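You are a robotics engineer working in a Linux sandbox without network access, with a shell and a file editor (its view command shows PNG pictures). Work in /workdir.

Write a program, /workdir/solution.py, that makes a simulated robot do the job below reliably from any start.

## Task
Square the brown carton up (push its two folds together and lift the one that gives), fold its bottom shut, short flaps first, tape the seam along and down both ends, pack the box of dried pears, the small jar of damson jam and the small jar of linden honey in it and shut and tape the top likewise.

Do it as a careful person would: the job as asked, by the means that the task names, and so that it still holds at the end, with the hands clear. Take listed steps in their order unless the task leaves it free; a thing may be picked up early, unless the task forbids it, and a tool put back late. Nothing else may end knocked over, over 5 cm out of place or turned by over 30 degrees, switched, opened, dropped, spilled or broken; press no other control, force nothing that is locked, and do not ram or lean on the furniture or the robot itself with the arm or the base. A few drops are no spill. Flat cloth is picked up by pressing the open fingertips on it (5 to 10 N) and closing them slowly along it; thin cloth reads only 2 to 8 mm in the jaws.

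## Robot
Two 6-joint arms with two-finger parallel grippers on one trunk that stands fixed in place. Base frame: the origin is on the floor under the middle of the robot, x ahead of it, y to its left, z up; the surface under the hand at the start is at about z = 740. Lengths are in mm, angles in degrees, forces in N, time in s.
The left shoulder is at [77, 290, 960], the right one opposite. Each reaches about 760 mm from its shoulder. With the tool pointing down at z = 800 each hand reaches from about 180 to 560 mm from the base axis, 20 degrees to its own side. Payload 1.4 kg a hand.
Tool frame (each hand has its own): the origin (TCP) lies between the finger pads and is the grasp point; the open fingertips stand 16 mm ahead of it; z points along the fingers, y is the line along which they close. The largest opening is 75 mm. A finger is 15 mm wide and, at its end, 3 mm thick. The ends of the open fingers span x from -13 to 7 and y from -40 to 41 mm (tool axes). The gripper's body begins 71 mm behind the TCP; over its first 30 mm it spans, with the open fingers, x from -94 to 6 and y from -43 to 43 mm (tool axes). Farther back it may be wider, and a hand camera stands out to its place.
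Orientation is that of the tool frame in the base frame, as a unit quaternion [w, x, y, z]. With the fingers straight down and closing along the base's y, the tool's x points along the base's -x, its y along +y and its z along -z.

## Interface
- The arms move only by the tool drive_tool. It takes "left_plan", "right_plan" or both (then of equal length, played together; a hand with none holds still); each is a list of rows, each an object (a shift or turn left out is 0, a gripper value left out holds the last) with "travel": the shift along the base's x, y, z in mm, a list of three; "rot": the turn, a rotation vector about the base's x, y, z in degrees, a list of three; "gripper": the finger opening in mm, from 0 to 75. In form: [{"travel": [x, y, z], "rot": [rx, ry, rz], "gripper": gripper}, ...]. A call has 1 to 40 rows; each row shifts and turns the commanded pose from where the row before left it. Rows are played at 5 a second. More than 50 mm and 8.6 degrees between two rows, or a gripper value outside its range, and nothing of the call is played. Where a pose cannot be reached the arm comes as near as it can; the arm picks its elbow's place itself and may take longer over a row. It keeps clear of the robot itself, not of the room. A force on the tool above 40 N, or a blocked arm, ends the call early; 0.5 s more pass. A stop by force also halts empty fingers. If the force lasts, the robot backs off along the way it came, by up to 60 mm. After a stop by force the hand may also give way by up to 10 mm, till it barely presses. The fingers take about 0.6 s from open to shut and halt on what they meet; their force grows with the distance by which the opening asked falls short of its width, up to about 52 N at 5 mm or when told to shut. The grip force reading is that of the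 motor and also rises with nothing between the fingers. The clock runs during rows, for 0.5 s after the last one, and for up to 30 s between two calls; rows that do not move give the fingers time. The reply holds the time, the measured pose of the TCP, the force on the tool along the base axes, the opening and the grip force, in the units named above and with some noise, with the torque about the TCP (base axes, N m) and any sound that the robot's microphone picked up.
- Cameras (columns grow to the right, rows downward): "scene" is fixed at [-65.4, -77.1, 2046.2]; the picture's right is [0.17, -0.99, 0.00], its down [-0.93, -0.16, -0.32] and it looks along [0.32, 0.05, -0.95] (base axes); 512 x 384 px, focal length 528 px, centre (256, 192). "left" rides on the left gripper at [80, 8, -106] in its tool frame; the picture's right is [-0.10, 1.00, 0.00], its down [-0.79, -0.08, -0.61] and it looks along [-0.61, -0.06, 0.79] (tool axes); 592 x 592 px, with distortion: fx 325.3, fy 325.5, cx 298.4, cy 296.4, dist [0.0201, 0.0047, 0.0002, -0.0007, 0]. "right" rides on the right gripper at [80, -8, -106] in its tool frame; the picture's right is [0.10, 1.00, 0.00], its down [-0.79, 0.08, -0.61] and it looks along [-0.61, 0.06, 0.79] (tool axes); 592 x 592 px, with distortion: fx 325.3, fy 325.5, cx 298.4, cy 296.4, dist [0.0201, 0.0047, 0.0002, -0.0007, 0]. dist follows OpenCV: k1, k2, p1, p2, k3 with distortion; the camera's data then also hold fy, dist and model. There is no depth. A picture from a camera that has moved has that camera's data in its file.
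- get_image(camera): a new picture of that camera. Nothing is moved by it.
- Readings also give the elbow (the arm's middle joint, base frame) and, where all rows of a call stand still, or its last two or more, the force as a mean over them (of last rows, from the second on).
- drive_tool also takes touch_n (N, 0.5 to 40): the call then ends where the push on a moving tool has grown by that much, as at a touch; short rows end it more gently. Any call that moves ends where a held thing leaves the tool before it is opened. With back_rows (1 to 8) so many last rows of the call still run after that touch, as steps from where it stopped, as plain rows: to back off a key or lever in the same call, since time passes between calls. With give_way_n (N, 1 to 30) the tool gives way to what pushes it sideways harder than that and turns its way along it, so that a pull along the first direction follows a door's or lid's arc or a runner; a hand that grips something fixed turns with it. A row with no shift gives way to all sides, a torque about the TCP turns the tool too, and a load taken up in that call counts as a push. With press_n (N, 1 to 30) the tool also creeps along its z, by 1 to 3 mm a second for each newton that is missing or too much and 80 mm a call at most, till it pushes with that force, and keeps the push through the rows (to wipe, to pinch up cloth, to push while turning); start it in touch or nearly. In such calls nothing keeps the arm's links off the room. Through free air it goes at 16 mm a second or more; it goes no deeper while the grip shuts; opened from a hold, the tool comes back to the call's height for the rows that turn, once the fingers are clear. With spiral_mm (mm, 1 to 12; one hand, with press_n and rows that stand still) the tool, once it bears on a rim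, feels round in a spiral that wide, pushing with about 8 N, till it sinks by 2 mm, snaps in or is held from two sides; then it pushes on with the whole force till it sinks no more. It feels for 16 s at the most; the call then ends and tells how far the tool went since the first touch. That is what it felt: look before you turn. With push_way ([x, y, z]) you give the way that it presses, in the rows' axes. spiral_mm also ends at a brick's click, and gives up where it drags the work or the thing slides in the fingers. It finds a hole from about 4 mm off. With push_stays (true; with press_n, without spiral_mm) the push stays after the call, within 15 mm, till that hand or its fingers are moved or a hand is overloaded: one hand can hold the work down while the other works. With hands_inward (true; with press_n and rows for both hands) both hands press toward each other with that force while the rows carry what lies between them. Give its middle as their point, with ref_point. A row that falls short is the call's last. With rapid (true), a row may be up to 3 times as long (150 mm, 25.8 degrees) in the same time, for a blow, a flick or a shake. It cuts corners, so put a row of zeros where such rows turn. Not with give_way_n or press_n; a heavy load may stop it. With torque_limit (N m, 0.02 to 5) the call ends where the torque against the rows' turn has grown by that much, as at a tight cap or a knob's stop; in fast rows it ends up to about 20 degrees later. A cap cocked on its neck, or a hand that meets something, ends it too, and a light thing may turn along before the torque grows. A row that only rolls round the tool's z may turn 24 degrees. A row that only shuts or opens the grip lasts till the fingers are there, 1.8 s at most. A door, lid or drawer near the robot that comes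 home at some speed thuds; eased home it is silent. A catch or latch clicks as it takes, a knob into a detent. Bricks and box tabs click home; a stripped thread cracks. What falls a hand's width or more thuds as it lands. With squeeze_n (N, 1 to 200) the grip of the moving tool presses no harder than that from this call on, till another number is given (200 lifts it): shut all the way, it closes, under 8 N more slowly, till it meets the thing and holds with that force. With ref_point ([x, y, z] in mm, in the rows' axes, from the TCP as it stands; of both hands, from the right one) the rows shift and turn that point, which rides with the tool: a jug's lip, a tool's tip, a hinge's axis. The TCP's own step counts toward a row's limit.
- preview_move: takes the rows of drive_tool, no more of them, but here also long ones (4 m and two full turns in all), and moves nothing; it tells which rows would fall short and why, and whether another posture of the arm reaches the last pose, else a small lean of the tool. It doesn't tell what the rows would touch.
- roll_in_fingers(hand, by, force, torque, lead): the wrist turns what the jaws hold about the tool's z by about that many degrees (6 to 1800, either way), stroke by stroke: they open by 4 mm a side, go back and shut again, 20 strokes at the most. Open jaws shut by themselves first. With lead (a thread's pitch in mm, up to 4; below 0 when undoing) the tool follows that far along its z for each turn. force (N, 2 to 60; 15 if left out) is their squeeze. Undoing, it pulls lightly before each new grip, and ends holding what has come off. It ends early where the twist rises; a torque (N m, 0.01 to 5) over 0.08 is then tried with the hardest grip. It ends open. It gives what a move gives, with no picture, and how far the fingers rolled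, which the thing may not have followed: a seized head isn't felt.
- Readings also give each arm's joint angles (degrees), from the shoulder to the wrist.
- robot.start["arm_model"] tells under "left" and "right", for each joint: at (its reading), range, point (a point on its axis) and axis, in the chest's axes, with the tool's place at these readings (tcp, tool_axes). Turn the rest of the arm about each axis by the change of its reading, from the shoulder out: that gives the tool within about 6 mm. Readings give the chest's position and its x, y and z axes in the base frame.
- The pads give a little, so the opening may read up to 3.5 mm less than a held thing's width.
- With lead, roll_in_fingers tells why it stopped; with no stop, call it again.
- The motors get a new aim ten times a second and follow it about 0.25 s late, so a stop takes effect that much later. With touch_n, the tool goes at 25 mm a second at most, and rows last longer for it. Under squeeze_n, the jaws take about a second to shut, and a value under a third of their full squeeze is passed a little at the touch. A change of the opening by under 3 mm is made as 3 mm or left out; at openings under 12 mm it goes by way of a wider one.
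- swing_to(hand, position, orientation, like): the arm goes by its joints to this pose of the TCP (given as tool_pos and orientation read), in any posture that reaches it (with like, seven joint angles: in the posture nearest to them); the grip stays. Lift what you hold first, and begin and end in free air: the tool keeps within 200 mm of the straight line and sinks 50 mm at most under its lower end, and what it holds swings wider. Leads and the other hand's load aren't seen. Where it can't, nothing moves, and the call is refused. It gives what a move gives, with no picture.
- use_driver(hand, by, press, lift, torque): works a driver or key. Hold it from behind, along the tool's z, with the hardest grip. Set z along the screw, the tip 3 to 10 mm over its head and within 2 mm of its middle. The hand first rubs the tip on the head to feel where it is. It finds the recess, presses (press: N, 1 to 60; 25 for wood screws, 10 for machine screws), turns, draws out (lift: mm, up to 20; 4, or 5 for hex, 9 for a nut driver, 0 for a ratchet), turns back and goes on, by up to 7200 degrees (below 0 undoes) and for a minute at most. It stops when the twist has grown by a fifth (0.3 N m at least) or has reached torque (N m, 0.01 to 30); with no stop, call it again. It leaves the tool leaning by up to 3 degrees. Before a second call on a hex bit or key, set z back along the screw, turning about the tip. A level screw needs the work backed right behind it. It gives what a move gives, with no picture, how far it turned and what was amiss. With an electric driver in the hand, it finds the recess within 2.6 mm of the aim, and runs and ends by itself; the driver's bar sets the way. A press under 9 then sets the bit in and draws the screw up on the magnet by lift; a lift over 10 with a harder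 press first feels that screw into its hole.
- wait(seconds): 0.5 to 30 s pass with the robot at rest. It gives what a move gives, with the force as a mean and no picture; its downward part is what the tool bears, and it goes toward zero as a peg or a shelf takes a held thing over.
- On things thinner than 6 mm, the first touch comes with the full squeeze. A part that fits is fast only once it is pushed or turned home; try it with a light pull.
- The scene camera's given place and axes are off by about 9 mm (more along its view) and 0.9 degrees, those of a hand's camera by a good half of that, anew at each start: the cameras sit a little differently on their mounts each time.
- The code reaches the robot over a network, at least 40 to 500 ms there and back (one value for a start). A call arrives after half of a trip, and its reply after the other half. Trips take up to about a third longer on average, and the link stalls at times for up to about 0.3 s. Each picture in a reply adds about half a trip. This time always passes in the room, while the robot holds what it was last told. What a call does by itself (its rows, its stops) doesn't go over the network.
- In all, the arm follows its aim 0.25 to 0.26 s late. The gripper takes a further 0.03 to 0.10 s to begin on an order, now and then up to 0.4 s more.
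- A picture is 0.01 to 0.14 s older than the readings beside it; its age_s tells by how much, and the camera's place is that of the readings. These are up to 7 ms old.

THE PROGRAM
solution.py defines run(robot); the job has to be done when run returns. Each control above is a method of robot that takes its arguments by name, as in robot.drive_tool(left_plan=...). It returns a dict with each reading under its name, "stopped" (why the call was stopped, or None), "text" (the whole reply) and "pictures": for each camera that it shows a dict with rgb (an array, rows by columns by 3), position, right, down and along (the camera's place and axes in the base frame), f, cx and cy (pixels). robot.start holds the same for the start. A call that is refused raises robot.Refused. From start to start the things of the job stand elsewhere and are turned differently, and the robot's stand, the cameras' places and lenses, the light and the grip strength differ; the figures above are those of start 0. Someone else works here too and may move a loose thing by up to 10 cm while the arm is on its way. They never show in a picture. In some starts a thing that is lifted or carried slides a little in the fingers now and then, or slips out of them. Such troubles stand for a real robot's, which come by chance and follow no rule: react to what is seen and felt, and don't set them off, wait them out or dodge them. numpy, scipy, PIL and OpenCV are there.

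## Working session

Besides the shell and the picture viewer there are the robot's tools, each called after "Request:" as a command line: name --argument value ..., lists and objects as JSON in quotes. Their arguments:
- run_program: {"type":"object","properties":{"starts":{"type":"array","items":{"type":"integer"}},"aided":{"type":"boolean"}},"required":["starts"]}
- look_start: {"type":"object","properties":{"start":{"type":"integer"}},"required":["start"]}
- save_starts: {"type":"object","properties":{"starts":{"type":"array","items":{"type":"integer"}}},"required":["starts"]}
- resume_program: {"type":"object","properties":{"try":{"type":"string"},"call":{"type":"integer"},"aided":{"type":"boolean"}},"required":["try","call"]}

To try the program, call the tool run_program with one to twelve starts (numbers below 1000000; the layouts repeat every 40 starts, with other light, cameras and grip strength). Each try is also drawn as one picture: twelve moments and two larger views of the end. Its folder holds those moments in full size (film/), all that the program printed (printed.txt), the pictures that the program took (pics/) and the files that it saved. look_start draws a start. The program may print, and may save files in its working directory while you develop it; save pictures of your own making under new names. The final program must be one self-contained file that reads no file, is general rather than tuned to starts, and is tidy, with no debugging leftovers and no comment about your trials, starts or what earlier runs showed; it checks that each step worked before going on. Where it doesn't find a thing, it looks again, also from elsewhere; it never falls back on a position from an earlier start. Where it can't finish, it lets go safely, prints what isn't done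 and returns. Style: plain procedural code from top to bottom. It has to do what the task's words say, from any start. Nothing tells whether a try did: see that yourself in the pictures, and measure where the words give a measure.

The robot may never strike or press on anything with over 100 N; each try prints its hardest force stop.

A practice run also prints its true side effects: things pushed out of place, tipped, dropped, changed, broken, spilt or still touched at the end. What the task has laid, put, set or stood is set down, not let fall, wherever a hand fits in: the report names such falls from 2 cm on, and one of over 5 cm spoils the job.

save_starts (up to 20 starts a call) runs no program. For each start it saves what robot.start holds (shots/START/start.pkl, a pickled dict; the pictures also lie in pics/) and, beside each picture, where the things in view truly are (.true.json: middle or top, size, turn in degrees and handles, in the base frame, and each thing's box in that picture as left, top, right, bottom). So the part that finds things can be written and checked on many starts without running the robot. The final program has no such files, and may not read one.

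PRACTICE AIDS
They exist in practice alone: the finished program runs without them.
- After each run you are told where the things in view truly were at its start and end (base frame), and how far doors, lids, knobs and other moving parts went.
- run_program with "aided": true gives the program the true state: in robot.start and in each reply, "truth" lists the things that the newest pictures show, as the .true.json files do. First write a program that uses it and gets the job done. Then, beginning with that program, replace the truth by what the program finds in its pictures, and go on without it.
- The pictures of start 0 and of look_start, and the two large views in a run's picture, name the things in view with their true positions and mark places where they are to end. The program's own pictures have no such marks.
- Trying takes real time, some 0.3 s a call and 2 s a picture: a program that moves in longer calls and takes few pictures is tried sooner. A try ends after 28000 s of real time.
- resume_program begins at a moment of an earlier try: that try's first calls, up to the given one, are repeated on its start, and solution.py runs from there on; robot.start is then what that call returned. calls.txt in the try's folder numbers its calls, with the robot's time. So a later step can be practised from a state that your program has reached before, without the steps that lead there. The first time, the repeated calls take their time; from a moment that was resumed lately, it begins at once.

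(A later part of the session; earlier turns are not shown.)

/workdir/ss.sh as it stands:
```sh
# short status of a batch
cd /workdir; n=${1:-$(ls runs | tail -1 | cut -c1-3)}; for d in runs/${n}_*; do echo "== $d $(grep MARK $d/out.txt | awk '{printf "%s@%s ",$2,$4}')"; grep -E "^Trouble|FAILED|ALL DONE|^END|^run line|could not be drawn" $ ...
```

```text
start 44: the program ran to its end; ended at 751 s after 370 calls; force stops 0; side effects: none; picture: runs/080_start44/film.png
truly, at the start (base frame, mm): brown carton middle [523.0, -143.0, 742.0], turned -105.0 degrees; box of dried pears middle [673.0, 12.0, 770.0], turned -91.0 degrees; brown carton inside top [480.0, -132.0, 813.0], turned -105.0 degrees; small jar of damson jam middle [579.0, 44.0, 776.0], turned 55.0 degrees; small jar of linden honey middle [430.0, 24.0, 776.0], turned -134.0 degrees; brown carton back bottom flap middle [404.0, -256.0, 751.0], turned to 0.0 degrees (shut 90.0, open 0.0); brown carton front bottom flap middle [440.0, -121.0, 742.0], turned to 0.0 degrees (shut 90.0, open 0.0); brown carton left bottom flap middle [451.0, -93.0, 748.0], turned to 0.0 degrees (shut 90.0, open 0.0); brown carton back wall middle [487.0, -278.0, 751.0], turned to 178.0 degrees (shut 90.0, open 0.0); brown carton left wall middle [531.0, -114.0, 748.0], turned to 2.0 degrees (shut 90.0, open 0.0); folded green t-shirt middle [527.0, 640.0, 771.0], turned -89.0 degrees; folded blue t-shirt middle [530.0, 644.0, 750.0], turned -91.0 degrees; brown carton back top flap middle [571.0, -300.0, 751.0], turned to 0.0 degrees (shut 90.0, open 0.0); brown carton front top flap middle [607.0, -165.0, 742.0], turned to 0.0 degrees (shut 90.0, open 0.0); brown carton left top flap middle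 [611.0, -135.0, 748.0], turned to 0.0 degrees (shut 90.0, open 0.0)
truly, at the end (base frame, mm): brown carton middle [371.0, -117.0, 861.0], turned -50.0 degrees; box of dried pears middle [458.0, 280.0, 770.0], turned -96.0 degrees; brown carton inside top [426.0, -70.0, 906.0], turned -50.0 degrees; small jar of damson jam middle [376.0, 264.0, 776.0], turned 75.0 degrees; brown carton front bottom flap middle [393.0, -99.0, 934.0], turned to 52.8 degrees (shut 90.0, open 0.0); brown carton right bottom flap middle [472.0, -122.0, 909.0], turned to 88.6 degrees (shut 90.0, open 0.0); brown carton right wall middle [494.0, -150.0, 861.0], turned to 87.4 degrees (shut 90.0, open 0.0); brown carton front top flap middle [372.0, -116.0, 775.0], turned to 1.3 degrees (shut 90.0, open 0.0); brown carton left bottom flap middle [384.0, -23.0, 909.0], turned to 88.6 degrees (shut 90.0, open 0.0); brown carton back bottom flap middle [463.0, -47.0, 934.0], turned to 52.3 degrees (shut 90.0, open 0.0); brown carton right top flap middle [494.0, -151.0, 779.0], turned to -0.0 degrees (shut 90.0, open 0.0); brown carton left wall middle [362.0, 5.0, 861.0], turned to 87.4 degrees (shut 90.0, open 0.0); red tape gun middle [622.0, -360.0, 769.0], turned 124.0 degrees; brown carton back wall middle [484.0, -29.0, 861.0], turned to 92.6 degrees (shut 90.0, open 0.0); brown carton left top flap middle [362.0, 4.0, 779.0], turned to 1.2 degrees (shut 90.0, open 0.0); brown carton back top flap middle [484.0, -29.0, 775.0], turned to 0.9 degrees (shut 90.0, open 0.0)
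truly, parts that move: brown carton back bottom flap turns from 90 (shut) to 0 (open) degrees: 0 at the start, -1.9 to 90.3 on the way, 52.3 at the end; brown carton front bottom flap turns from 90 (shut) to 0 (open) degrees: 0 at the start, -1.5 to 90.3 on the way, 52.8 at the end; brown carton left bottom flap turns from 90 (shut) to 0 (open) degrees: 0 at the start, -0.7 to 110.6 on the way, 88.6 at the end; brown carton back wall turns from 90 (shut) to 0 (open) degrees: 178 at the start, 45 to 178 on the way, 92.6 at the end; brown carton left wall turns from 90 (shut) to 0 (open) degrees: 2 at the start, 2 to 135 on the way, 87.4 at the end; brown carton back top flap turns from 90 (shut) to 0 (open) degrees: 0 at the start, -1.1 to 3.3 on the way, 0.9 at the end; brown carton front top flap turns from 90 (shut) to 0 (open) degrees: 0 at the start, -0.6 to 3.5 on the way, 1.3 at the end; brown carton left top flap turns from 90 (shut) to 0 (open) degrees: 0 at the start, 0 to 4.1 on the way, 1.2 at the end

start 6: the program ran to its end; ended at 809 s after 392 calls; force stops 0; side effects: none; picture: runs/080_start6/film.png
truly, at the start (base frame, mm): brown carton middle [547.0, -95.0, 742.0], turned -107.0 degrees; box of dried pears middle [335.0, -14.0, 770.0], turned -51.0 degrees; brown carton inside top [504.0, -82.0, 813.0], turned -107.0 degrees; small jar of damson jam middle [499.0, 252.0, 776.0], turned 87.0 degrees; small jar of linden honey middle [302.0, 138.0, 776.0], turned 73.0 degrees; brown carton back bottom flap middle [423.0, -204.0, 751.0], turned to 0.0 degrees (shut 90.0, open 0.0); brown carton right bottom flap middle [418.0, -234.0, 744.0], turned to -0.0 degrees (shut 90.0, open 0.0); brown carton front bottom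 flap middle [464.0, -70.0, 742.0], turned to 0.0 degrees (shut 90.0, open 0.0); brown carton left bottom flap middle [477.0, -42.0, 748.0], turned to 0.0 degrees (shut 90.0, open 0.0); brown carton back wall middle [506.0, -229.0, 751.0], turned to 178.0 degrees (shut 90.0, open 0.0); brown carton left wall middle [556.0, -66.0, 748.0], turned to 2.0 degrees (shut 90.0, open 0.0); brown carton back top flap middle [589.0, -254.0, 751.0], turned to 0.0 degrees (shut 90.0, open 0.0); brown carton front top flap middle [629.0, -120.0, 742.0], turned to 0.0 degrees (shut 90.0, open 0.0); brown carton left top flap middle [635.0, -90.0, 748.0], turned to 0.0 degrees (shut 90.0, open 0.0)
truly, at the end (base frame, mm): brown carton middle [482.0, -37.0, 861.0], turned 125.0 degrees; box of dried pears middle [295.0, 271.0, 770.0], turned -69.0 degrees; brown carton inside top [423.0, -78.0, 906.0], turned 125.0 degrees; small jar of damson jam middle [499.0, 252.0, 776.0], turned 87.0 degrees; small jar of linden honey middle [292.0, 401.0, 776.0], turned 131.0 degrees; brown carton back wall middle [361.0, -115.0, 861.0], turned to 92.7 degrees (shut 90.0, open 0.0); brown carton back bottom flap middle [390.0, -94.0, 912.0], turned to 90.2 degrees (shut 90.0, open 0.0); brown carton left bottom flap middle [461.0, -129.0, 908.0], turned to 89.9 degrees (shut 90.0, open 0.0); brown carton left wall middle [480.0, -159.0, 861.0], turned to 87.3 degrees (shut 90.0, open 0.0); brown carton back top flap middle [360.0, -115.0, 775.0], turned to -0.9 degrees (shut 90.0, open 0.0); brown carton front bottom flap middle [453.0, -58.0, 912.0], turned to 90.2 degrees (shut 90.0, open 0.0); brown carton left top flap middle [480.0, -159.0, 779.0], turned to 0.8 degrees (shut 90.0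, open 0.0); brown carton right bottom flap middle [382.0, -23.0, 908.0], turned to 89.9 degrees (shut 90.0, open 0.0); brown carton right wall middle [362.0, 7.0, 861.0], turned to 87.3 degrees (shut 90.0, open 0.0); red tape gun middle [614.0, -394.0, 769.0], turned 98.0 degrees; brown carton right top flap middle [363.0, 7.0, 779.0], turned to 0.1 degrees (shut 90.0, open 0.0)
truly, parts that move: brown carton back bottom flap turns from 90 (shut) to 0 (open) degrees: 0 at the start, -5.2 to 90.3 on the way, 90.2 at the end; brown carton right bottom flap turns from 90 (shut) to 0 (open) degrees: -0 at the start, -0 to 106.8 on the way, 89.9 at the end; brown carton front bottom flap turns from 90 (shut) to 0 (open) degrees: 0 at the start, -1.8 to 90.4 on the way, 90.2 at the end; brown carton left bottom flap turns from 90 (shut) to 0 (open) degrees: 0 at the start, -1.8 to 114.6 on the way, 89.9 at the end; brown carton back wall turns from 90 (shut) to 0 (open) degrees: 178 at the start, 45 to 178 on the way, 92.7 at the end; brown carton left wall turns from 90 (shut) to 0 (open) degrees: 2 at the start, 2 to 135 on the way, 87.3 at the end; brown carton back top flap turns from 90 (shut) to 0 (open) degrees: 0 at the start, -0.9 to 1.9 on the way, -0.9 at the end; brown carton front top flap turns from 90 (shut) to 0 (open) degrees: 0 at the start, -0.3 to 3.8 on the way, 2 at the end

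start 7: the program ran to its end; ended at 1644 s after 725 calls; force stops 0; side effects: none; picture: runs/080_start7/film.png
truly, at the start (base frame, mm): box of dried pears middle [562.0, 67.0, 770.0], turned -156.0 degrees; brown carton inside top [483.0, -165.0, 813.0], turned -121.0 degrees; small jar of damson jam middle [403.0, -20.0, 776.0], turned -113.0 degrees; small jar of linden honey middle [437.0, 141.0, 776.0], turned 146.0 degrees; brown carton back bottom flap middle [375.0, -264.0, 751.0], turned to 0.0 degrees (shut 90.0, open 0.0); brown carton front bottom flap middle [447.0, -144.0, 742.0], turned to 0.0 degrees (shut 90.0, open 0.0); brown carton back wall middle [450.0, -308.0, 751.0], turned to 178.0 degrees (shut 90.0, open 0.0); brown carton left bottom flap middle [465.0, -120.0, 748.0], turned to 0.0 degrees (shut 90.0, open 0.0); brown carton left wall middle [536.0, -162.0, 748.0], turned to 2.0 degrees (shut 90.0, open 0.0); brown carton back top flap middle [524.0, -352.0, 751.0], turned to 0.0 degrees (shut 90.0, open 0.0); folded green t-shirt middle [427.0, 640.0, 771.0], turned -89.0 degrees; folded blue t-shirt middle [430.0, 644.0, 750.0], turned -91.0 degrees; brown carton front top flap middle [595.0, -232.0, 742.0], turned to 0.0 degrees (shut 90.0, open 0.0); brown carton left top flap middle [607.0, -204.0, 748.0], turned to 0.0 degrees (shut 90.0, open 0.0)
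truly, at the end (base frame, mm): brown carton middle [456.0, -71.0, 742.0], turned 99.0 degrees; box of dried pears middle [387.0, 288.0, 770.0], turned -92.0 degrees; brown carton left top flap middle [389.0, -173.0, 813.0], turned to 12.6 degrees (shut 90.0, open 0.0); red tape gun middle [439.0, -440.0, 769.0], turned 51.0 degrees; brown carton back top flap middle [370.0, -78.0, 885.0], turned to 0.1 degrees (shut 90.0, open 0.0); brown carton left wall middle [471.0, -168.0, 814.0], turned to 87.3 degrees (shut 90.0, open 0.0); brown carton back wall middle [455.0, -65.0, 885.0], turned to 92.7 degrees (shut 90.0, open 0.0); brown carton left bottom flap middle [512.0, -126.0, 812.0], turned to 89.9 degrees (shut 90.0, open 0.0); brown carton front top flap middle [371.0, -84.0, 742.0], turned to 0.4 degrees (shut 90.0, open 0.0); brown carton right top flap middle [358.0, 20.0, 813.0], turned to 0.0 degrees (shut 90.0, open 0.0); brown carton right wall middle [440.0, 33.0, 814.0], turned to 87.3 degrees (shut 90.0, open 0.0); brown carton back bottom flap middle [505.0, -57.0, 850.0], turned to 90.3 degrees (shut 90.0, open 0.0); brown carton front bottom flap middle [506.0, -63.0, 777.0], turned to 90.3 degrees (shut 90.0, open 0.0)
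truly, parts that move: brown carton back bottom flap turns from 90 (shut) to 0 (open) degrees: 0 at the start, -6.1 to 90.3 on the way, 90.3 at the end; brown carton front bottom flap turns from 90 (shut) to 0 (open) degrees: 0 at the start, -2.4 to 90.3 on the way, 90.3 at the end; brown carton back wall turns from 90 (shut) to 0 (open) degrees: 178 at the start, 45 to 178 on the way, 92.7 at the end; brown carton left bottom flap turns from 90 (shut) to 0 (open) degrees: 0 at the start, -1.1 to 117.7 on the way, 89.9 at the end; brown carton left wall turns from 90 (shut) to 0 (open) degrees: 2 at the start, 2 to 135 on the way, 87.3 at the end; brown carton back top flap turns from 90 (shut) to 0 (open) degrees: 0 at the start, -0.2 to 3 on the way, 0.1 at the end; brown carton front top flap turns from 90 (shut) to 0 (open) degrees: 0 at the start, -1.4 to 3.8 on the way, 0.4 at the end; brown carton left top flap turns from 90 (shut) to 0 (open) degrees: 0 at the start, 0 to 29 on the way, 12.6 at the end

start 9: the program ran to its end; ended at 1302 s after 695 calls; force stops 1, the hardest at 122 N; side effects: none; picture: runs/080_start9/film.png
truly, at the start (base frame, mm): brown carton middle [428.0, -277.0, 742.0], turned -106.0 degrees; box of dried pears middle [387.0, 136.0, 770.0], turned -24.0 degrees; brown carton inside top [385.0, -264.0, 813.0], turned -106.0 degrees; small jar of damson jam middle [369.0, 47.0, 776.0], turned -90.0 degrees; small jar of linden honey middle [519.0, -49.0, 776.0], turned -52.0 degrees; brown carton left bottom flap middle [357.0, -225.0, 748.0], turned to 0.0 degrees (shut 90.0, open 0.0); brown carton front bottom flap middle [345.0, -253.0, 742.0], turned to 0.0 degrees (shut 90.0, open 0.0);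 brown carton left wall middle [437.0, -248.0, 748.0], turned to 2.0 degrees (shut 90.0, open 0.0); brown carton back bottom flap middle [307.0, -387.0, 751.0], turned to 0.0 degrees (shut 90.0, open 0.0); folded green t-shirt middle [377.0, 640.0, 771.0], turned -89.0 degrees; brown carton back wall middle [390.0, -411.0, 751.0], turned to 178.0 degrees (shut 90.0, open 0.0); folded blue t-shirt middle [380.0, 644.0, 750.0], turned -91.0 degrees; brown carton left top flap middle [516.0, -270.0, 748.0], turned to 0.0 degrees (shut 90.0, open 0.0); brown carton front top flap middle [511.0, -300.0, 742.0], turned to 0.0 degrees (shut 90.0, open 0.0); brown carton back top flap middle [473.0, -435.0, 751.0], turned to 0.0 degrees (shut 90.0, open 0.0)
truly, at the end (base frame, mm): brown carton middle [341.0, -121.0, 792.0], turned 124.0 degrees; box of dried pears middle [389.0, -81.0, 773.0], turned 32.0 degrees; small jar of damson jam middle [396.0, -75.0, 839.0], turned -96.0 degrees; small jar of linden honey middle [432.0, -129.0, 783.0], turned 110.0 degrees; brown carton front top flap middle [341.0, -121.0, 879.0], turned to 1.1 degrees (shut 90.0, open 0.0); brown carton left top flap middle [446.0, -149.0, 871.0], turned to 28.0 degrees (shut 90.0, open 0.0); red tape gun middle [430.0, -453.0, 769.0], turned 53.0 degrees; brown carton left wall middle [456.0, -162.0, 792.0], turned to 87.3 degrees (shut 90.0, open 0.0); brown carton left bottom flap middle [434.0, -134.0, 745.0], turned to 89.7 degrees (shut 90.0, open 0.0); brown carton front bottom flap middle [370.0, -101.0, 742.0], turned to 90.0 degrees (shut 90.0, open 0.0); brown carton right top flap middle [361.0, -21.0, 849.0], turned to 74.0 degrees (shut 90.0, open 0.0); brown carton back top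 flap middle [455.0, -35.0, 879.0], turned to 0.6 degrees (shut 90.0, open 0.0); folded green t-shirt middle [377.0, 640.0, 771.0], turned -89.0 degrees; brown carton right wall middle [341.0, 6.0, 792.0], turned to 87.3 degrees (shut 90.0, open 0.0); folded blue t-shirt middle [380.0, 644.0, 750.0], turned -91.0 degrees; brown carton back wall middle [456.0, -35.0, 792.0], turned to 92.7 degrees (shut 90.0, open 0.0)
truly, parts that move: brown carton left bottom flap turns from 90 (shut) to 0 (open) degrees: 0 at the start, -0.5 to 116.5 on the way, 89.7 at the end; brown carton front bottom flap turns from 90 (shut) to 0 (open) degrees: 0 at the start, -4.8 to 90.4 on the way, 90 at the end; brown carton left wall turns from 90 (shut) to 0 (open) degrees: 2 at the start, 2 to 133.3 on the way, 87.3 at the end; brown carton back bottom flap turns from 90 (shut) to 0 (open) degrees: 0 at the start, -7.2 to 90.3 on the way, 90 at the end; brown carton back wall turns from 90 (shut) to 0 (open) degrees: 178 at the start, 46.7 to 178 on the way, 92.7 at the end; brown carton left top flap turns from 90 (shut) to 0 (open) degrees: 0 at the start, -1 to 52.3 on the way, 28 at the end; brown carton front top flap turns from 90 (shut) to 0 (open) degrees: 0 at the start, -1.1 to 4.3 on the way, 1.1 at the end; brown carton back top flap turns from 90 (shut) to 0 (open) degrees: 0 at the start, -0.4 to 2.2 on the way, 0.6 at the end

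start 10: the program ran to its end; ended at 1940 s after 1003 calls; force stops 0; side effects: none; picture: runs/080_start10/film.png
truly, at the start (base frame, mm): brown carton middle [501.0, -150.0, 742.0], turned -41.0 degrees; box of dried pears middle [529.0, 256.0, 770.0], turned 144.0 degrees; brown carton inside top [471.0, -184.0, 813.0], turned -41.0 degrees; small jar of damson jam middle [353.0, 96.0, 776.0], turned 94.0 degrees; small jar of linden honey middle [546.0, 64.0, 776.0], turned 143.0 degrees; brown carton left bottom flap middle [423.0, -192.0, 748.0], turned to 0.0 degrees (shut 90.0, open 0.0); brown carton front bottom flap middle [443.0, -215.0, 742.0], turned to 0.0 degrees (shut 90.0, open 0.0); brown carton left wall middle [478.0, -130.0, 748.0], turned to 2.0 degrees (shut 90.0, open 0.0); brown carton left top flap middle [533.0, -68.0, 748.0], turned to 0.0 degrees (shut 90.0, open 0.0); brown carton front top flap middle [558.0, -86.0, 742.0], turned to 0.0 degrees (shut 90.0, open 0.0); brown carton back bottom flap middle [548.0, -308.0, 751.0], turned to 0.0 degrees (shut 90.0, open 0.0); brown carton back wall middle [605.0, -243.0, 751.0], turned to 178.0 degrees (shut 90.0, open 0.0); brown carton back top flap middle [663.0, -178.0, 751.0], turned to 0.0 degrees (shut 90.0, open 0.0)
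truly, at the end (base frame, mm): brown carton middle [403.0, -135.0, 792.0], turned -128.0 degrees; brown carton right top flap middle [302.0, -145.0, 839.0], turned to 89.9 degrees (shut 90.0, open 0.0); brown carton right wall middle [282.0, -174.0, 792.0], turned to 87.3 degrees (shut 90.0, open 0.0); brown carton front top flap middle [375.0, -113.0, 843.0], turned to 90.3 degrees (shut 90.0, open 0.0); red tape gun middle [437.0, -452.0, 769.0], turned 52.0 degrees; brown carton back top flap middle [313.0, -74.0, 843.0], turned to 90.0 degrees (shut 90.0, open 0.0); brown carton left top flap middle [386.0, -42.0, 839.0], turned to 89.9 degrees (shut 90.0, open 0.0); brown carton back wall middle [285.0, -52.0, 792.0], turned to 92.7 degrees (shut 90.0, open 0.0); brown carton back bottom flap middle [313.0, -74.0, 742.0], turned to 90.0 degrees (shut 90.0, open 0.0); brown carton left wall middle [406.0, -13.0, 792.0], turned to 87.3 degrees (shut 90.0, open 0.0)
truly, parts that move: brown carton left bottom flap turns from 90 (shut) to 0 (open) degrees: 0 at the start, 0 to 120.4 on the way, 89.7 at the end; brown carton front bottom flap turns from 90 (shut) to 0 (open) degrees: 0 at the start, -3.3 to 90.4 on the way, 90 at the end; brown carton left wall turns from 90 (shut) to 0 (open) degrees: 2 at the start, 2 to 134.3 on the way, 87.3 at the end; brown carton left top flap turns from 90 (shut) to 0 (open) degrees: 0 at the start, -0.9 to 106.5 on the way, 89.9 at the end; brown carton front top flap turns from 90 (shut) to 0 (open) degrees: 0 at the start, -1.5 to 90.3 on the way, 90.3 at the end; brown carton back bottom flap turns from 90 (shut) to 0 (open) degrees: 0 at the start, -7.4 to 90.3 on the way, 90 at the end; brown carton back wall turns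 from 90 (shut) to 0 (open) degrees: 178 at the start, 45.7 to 178 on the way, 92.7 at the end; brown carton back top flap turns from 90 (shut) to 0 (open) degrees: 0 at the start, -0.9 to 90.3 on the way, 90 at the end

start 12: the program ran to its end; ended at 1453 s after 731 calls; force stops 0; side effects: none; picture: runs/080_start12/film.png
truly, at the start (base frame, mm): brown carton middle [520.0, -94.0, 742.0], turned -101.0 degrees; box of dried pears middle [531.0, 217.0, 770.0], turned 70.0 degrees; brown carton inside top [476.0, -86.0, 813.0], turned -101.0 degrees; small jar of damson jam middle [394.0, 151.0, 776.0], turned -3.0 degrees; small jar of linden honey middle [517.0, 110.0, 776.0], turned -107.0 degrees; brown carton back bottom flap middle [408.0, -215.0, 751.0], turned to 0.0 degrees (shut 90.0, open 0.0); brown carton front bottom flap middle [435.0, -78.0, 742.0], turned to 0.0 degrees (shut 90.0, open 0.0); brown carton left bottom flap middle [445.0, -49.0, 748.0], turned to 0.0 degrees (shut 90.0, open 0.0); brown carton back wall middle [493.0, -232.0, 751.0], turned to 178.0 degrees (shut 90.0, open 0.0); brown carton left wall middle [526.0, -65.0, 748.0], turned to 2.0 degrees (shut 90.0, open 0.0); brown carton back top flap middle [577.0, -248.0, 751.0], turned to 0.0 degrees (shut 90.0, open 0.0); brown carton front top flap middle [605.0, -111.0, 742.0], turned to 0.0 degrees (shut 90.0, open 0.0); brown carton left top flap middle [607.0, -81.0, 748.0], turned to 0.0 degrees (shut 90.0, open 0.0); red tape gun middle [497.0, -446.0, 769.0], turned 32.0 degrees
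truly, at the end (base frame, mm): brown carton middle [395.0, -160.0, 792.0], turned 172.0 degrees; brown carton front top flap middle [400.0, -125.0, 843.0], turned to 90.3 degrees (shut 90.0, open 0.0); red tape gun middle [435.0, -453.0, 769.0], turned 54.0 degrees; brown carton right top flap middle [336.0, -78.0, 839.0], turned to 90.0 degrees (shut 90.0, open 0.0); brown carton right wall middle [301.0, -74.0, 792.0], turned to 87.3 degrees (shut 90.0, open 0.0); brown carton left top flap middle [467.0, -99.0, 839.0], turned to 90.0 degrees (shut 90.0, open 0.0); brown carton back top flap middle [404.0, -52.0, 843.0], turned to 89.9 degrees (shut 90.0, open 0.0); brown carton front bottom flap middle [400.0, -125.0, 742.0], turned to 90.0 degrees (shut 90.0, open 0.0); brown carton left wall middle [503.0, -102.0, 792.0], turned to 87.3 degrees (shut 90.0, open 0.0); brown carton back wall middle [409.0, -17.0, 792.0], turned to 92.7 degrees (shut 90.0, open 0.0)
truly, parts that move: brown carton back bottom flap turns from 90 (shut) to 0 (open) degrees: 0 at the start, -7.3 to 90.3 on the way, 90 at the end; brown carton front bottom flap turns from 90 (shut) to 0 (open) degrees: 0 at the start, -1.5 to 90.4 on the way, 90 at the end; brown carton left bottom flap turns from 90 (shut) to 0 (open) degrees: 0 at the start, -1.7 to 108.2 on the way, 89.7 at the end; brown carton back wall turns from 90 (shut) to 0 (open) degrees: 178 at the start, 45 to 178 on the way, 92.7 at the end; brown carton left wall turns from 90 (shut) to 0 (open) degrees: 2 at the start, 2 to 135 on the way, 87.3 at the end; brown carton back top flap turns from 90 (shut) to 0 (open) degrees: 0 at the start, -0.6 to 90.3 on the way, 89.9 at the end; brown carton front top flap turns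 from 90 (shut) to 0 (open) degrees: 0 at the start, -1.8 to 90.3 on the way, 90.3 at the end; brown carton left top flap turns from 90 (shut) to 0 (open) degrees: 0 at the start, -0.1 to 97 on the way, 90 at the end
```

```bash
cd /workdir; ./ss.sh
```

```text
== runs/080_start10 m0@43 m1@84 m2@135 m3@226 m4@293 m5@379 m6@415 m7@455 m8@491 m9@534 m10@640 m11@686 
3 Trouble in taping the other half of the top: the carton could not be turned.
1 FAILED taping the other half of the top
1 END call 1003 t=1940 cpu=91
== runs/080_start12 m0@42 m1@104 m2@151 m3@239 m4@309 m5@384 m6@419 m7@456 m8@488 m9@528 m10@637 m11@686 
3 Trouble in taping the other half of the top: the left hand finds no way to its work.
1 FAILED taping the other half of the top
1 END call 731 t=1453 cpu=63
== runs/080_start2 m0@45 m1@99 m2@141 m3@233 
2 Trouble in taping one half of the bottom: the tape did not stick all along.
1 Trouble in taping one half of the bottom: a move was stopped (stopped in row 15 (right hand): the held thing left the tool; the commanded pose is now 
1 FAILED taping one half of the bottom
1 END call 408 t=777 cpu=44
== runs/080_start3 m0@46 m1@104 m2@144 m3@242 m4@320 
1 Trouble in taping the other half of the bottom: a move was stopped (stopped in row 21 (right hand): the held thing left the tool; the commanded pose i
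1 Trouble in taping the other half of the bottom: the tape gun is out of reach.
1 Trouble in taping the other half of the bottom: the tape gun could not be brought to its place.
1 FAILED taping the other half of the bottom
1 END call 435 t=855 cpu=42
== runs/080_start44 m0@44 m1@127 m2@190 m3@291 
1 Trouble in taping one half of the bottom: a move was stopped (stopped in row 13 (right hand): the held thing left the tool; the commanded pose is now 
1 Trouble in taping one half of the bottom: the tape gun is out of reach.
1 Trouble in taping one half of the bottom: the tape gun could not be brought to its place.
1 FAILED taping one half of the bottom
1 END call 370 t=750 cpu=41
== runs/080_start45 m0@46 m1@98 m2@154 m3@246 m4@348 
1 Trouble in taping one half of the bottom: the tape gun slipped from the fingers.
2 Trouble in taping the other half of the bottom: the tape did not stick all along.
1 Trouble in taping the other half of the bottom: a move was stopped (stopped in row 11 (right hand): the held thing left the tool; the commanded pose i
1 FAILED taping the other half of the bottom
1 END call 533 t=1280 cpu=50
== runs/080_start56 m0@45 m1@112 m2@170 m3@263 m4@333 m5@427 m6@466 m7@508 m8@537 m9@645 m10@740 m11@791 m12@1014 m13@1036 
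1 Trouble in packing the jar of linden honey: the left hand cannot reach [579. 239. 893.].
1 Trouble in taping the other half of the top: the carton was not found again.
1 Trouble in taping the other half of the top: the carton could not be turned.
1 ALL DONE
1 END call 1036 t=2016 cpu=83
== runs/080_start6 m0@42 m1@74 m2@125 m3@216 m4@289 
1 Trouble in taping the other half of the bottom: a move was stopped (stopped in row 24 (right hand): the held thing left the tool; the commanded pose i
1 Trouble in taping the other half of the bottom: the tape gun is out of reach.
1 Trouble in taping the other half of the bottom: the tape gun could not be brought to its place.
1 FAILED taping the other half of the bottom
1 END call 392 t=809 cpu=42
== runs/080_start62 m0@42 m1@97 m2@148 m3@246 m4@325 m5@422 m6@464 m7@510 m8@545 m9@582 m10@699 m11@756 m12@922 m13@942 
1 Trouble in taping the other half of the top: the carton could not be turned.
1 ALL DONE
1 END call 942 t=1821 cpu=70
== runs/080_start7 m0@46 m1@93 m2@140 m3@227 m4@308 m5@405 m6@444 
3 Trouble in packing the box of dried pears: the carton could not be slid into place.
1 FAILED packing the box of dried pears
1 END call 725 t=1643 cpu=62
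== runs/080_start81 m0@44 m1@141 m2@184 m3@277 m4@348 
1 Trouble in taping the other half of the bottom: a move was stopped (right hand out of reach, approached as far as the arm can: row 32 (row 32: the arm
1 The left hand could not be drawn back: a move was stopped (left hand out of reach, approached as far as the arm can: row 1 (row 1: the arm would meet 
1 Trouble in taping the other half of the bottom: a move was stopped (left hand out of reach, approached as far as the arm can: row 14 (row 14: the arm 
1 The left hand could not be drawn back: a move was stopped (left hand out of reach, approached as far as the arm can: row 1 (row 1: the arm would meet 
1 Trouble in taping the other half of the bottom: a move was stopped (left hand out of reach, approached as far as the arm can: row 14 (row 14: the arm 
1 FAILED taping the other half of the bottom
1 END call 437 t=850 cpu=42
== runs/080_start9 m0@46 m1@88 m2@172 m3@265 m4@334 m5@424 m6@461 m7@503 m8@572 m9@611 
1 Trouble in packing the jar of damson jam: a move was stopped (left hand out of reach, approached as far as the arm can: row 13 (row 13: joint 4 at its
3 Trouble in folding the top: a short flap was not taken hold of.
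1 FAILED folding the top
1 END call 695 t=1301 cpu=57
```

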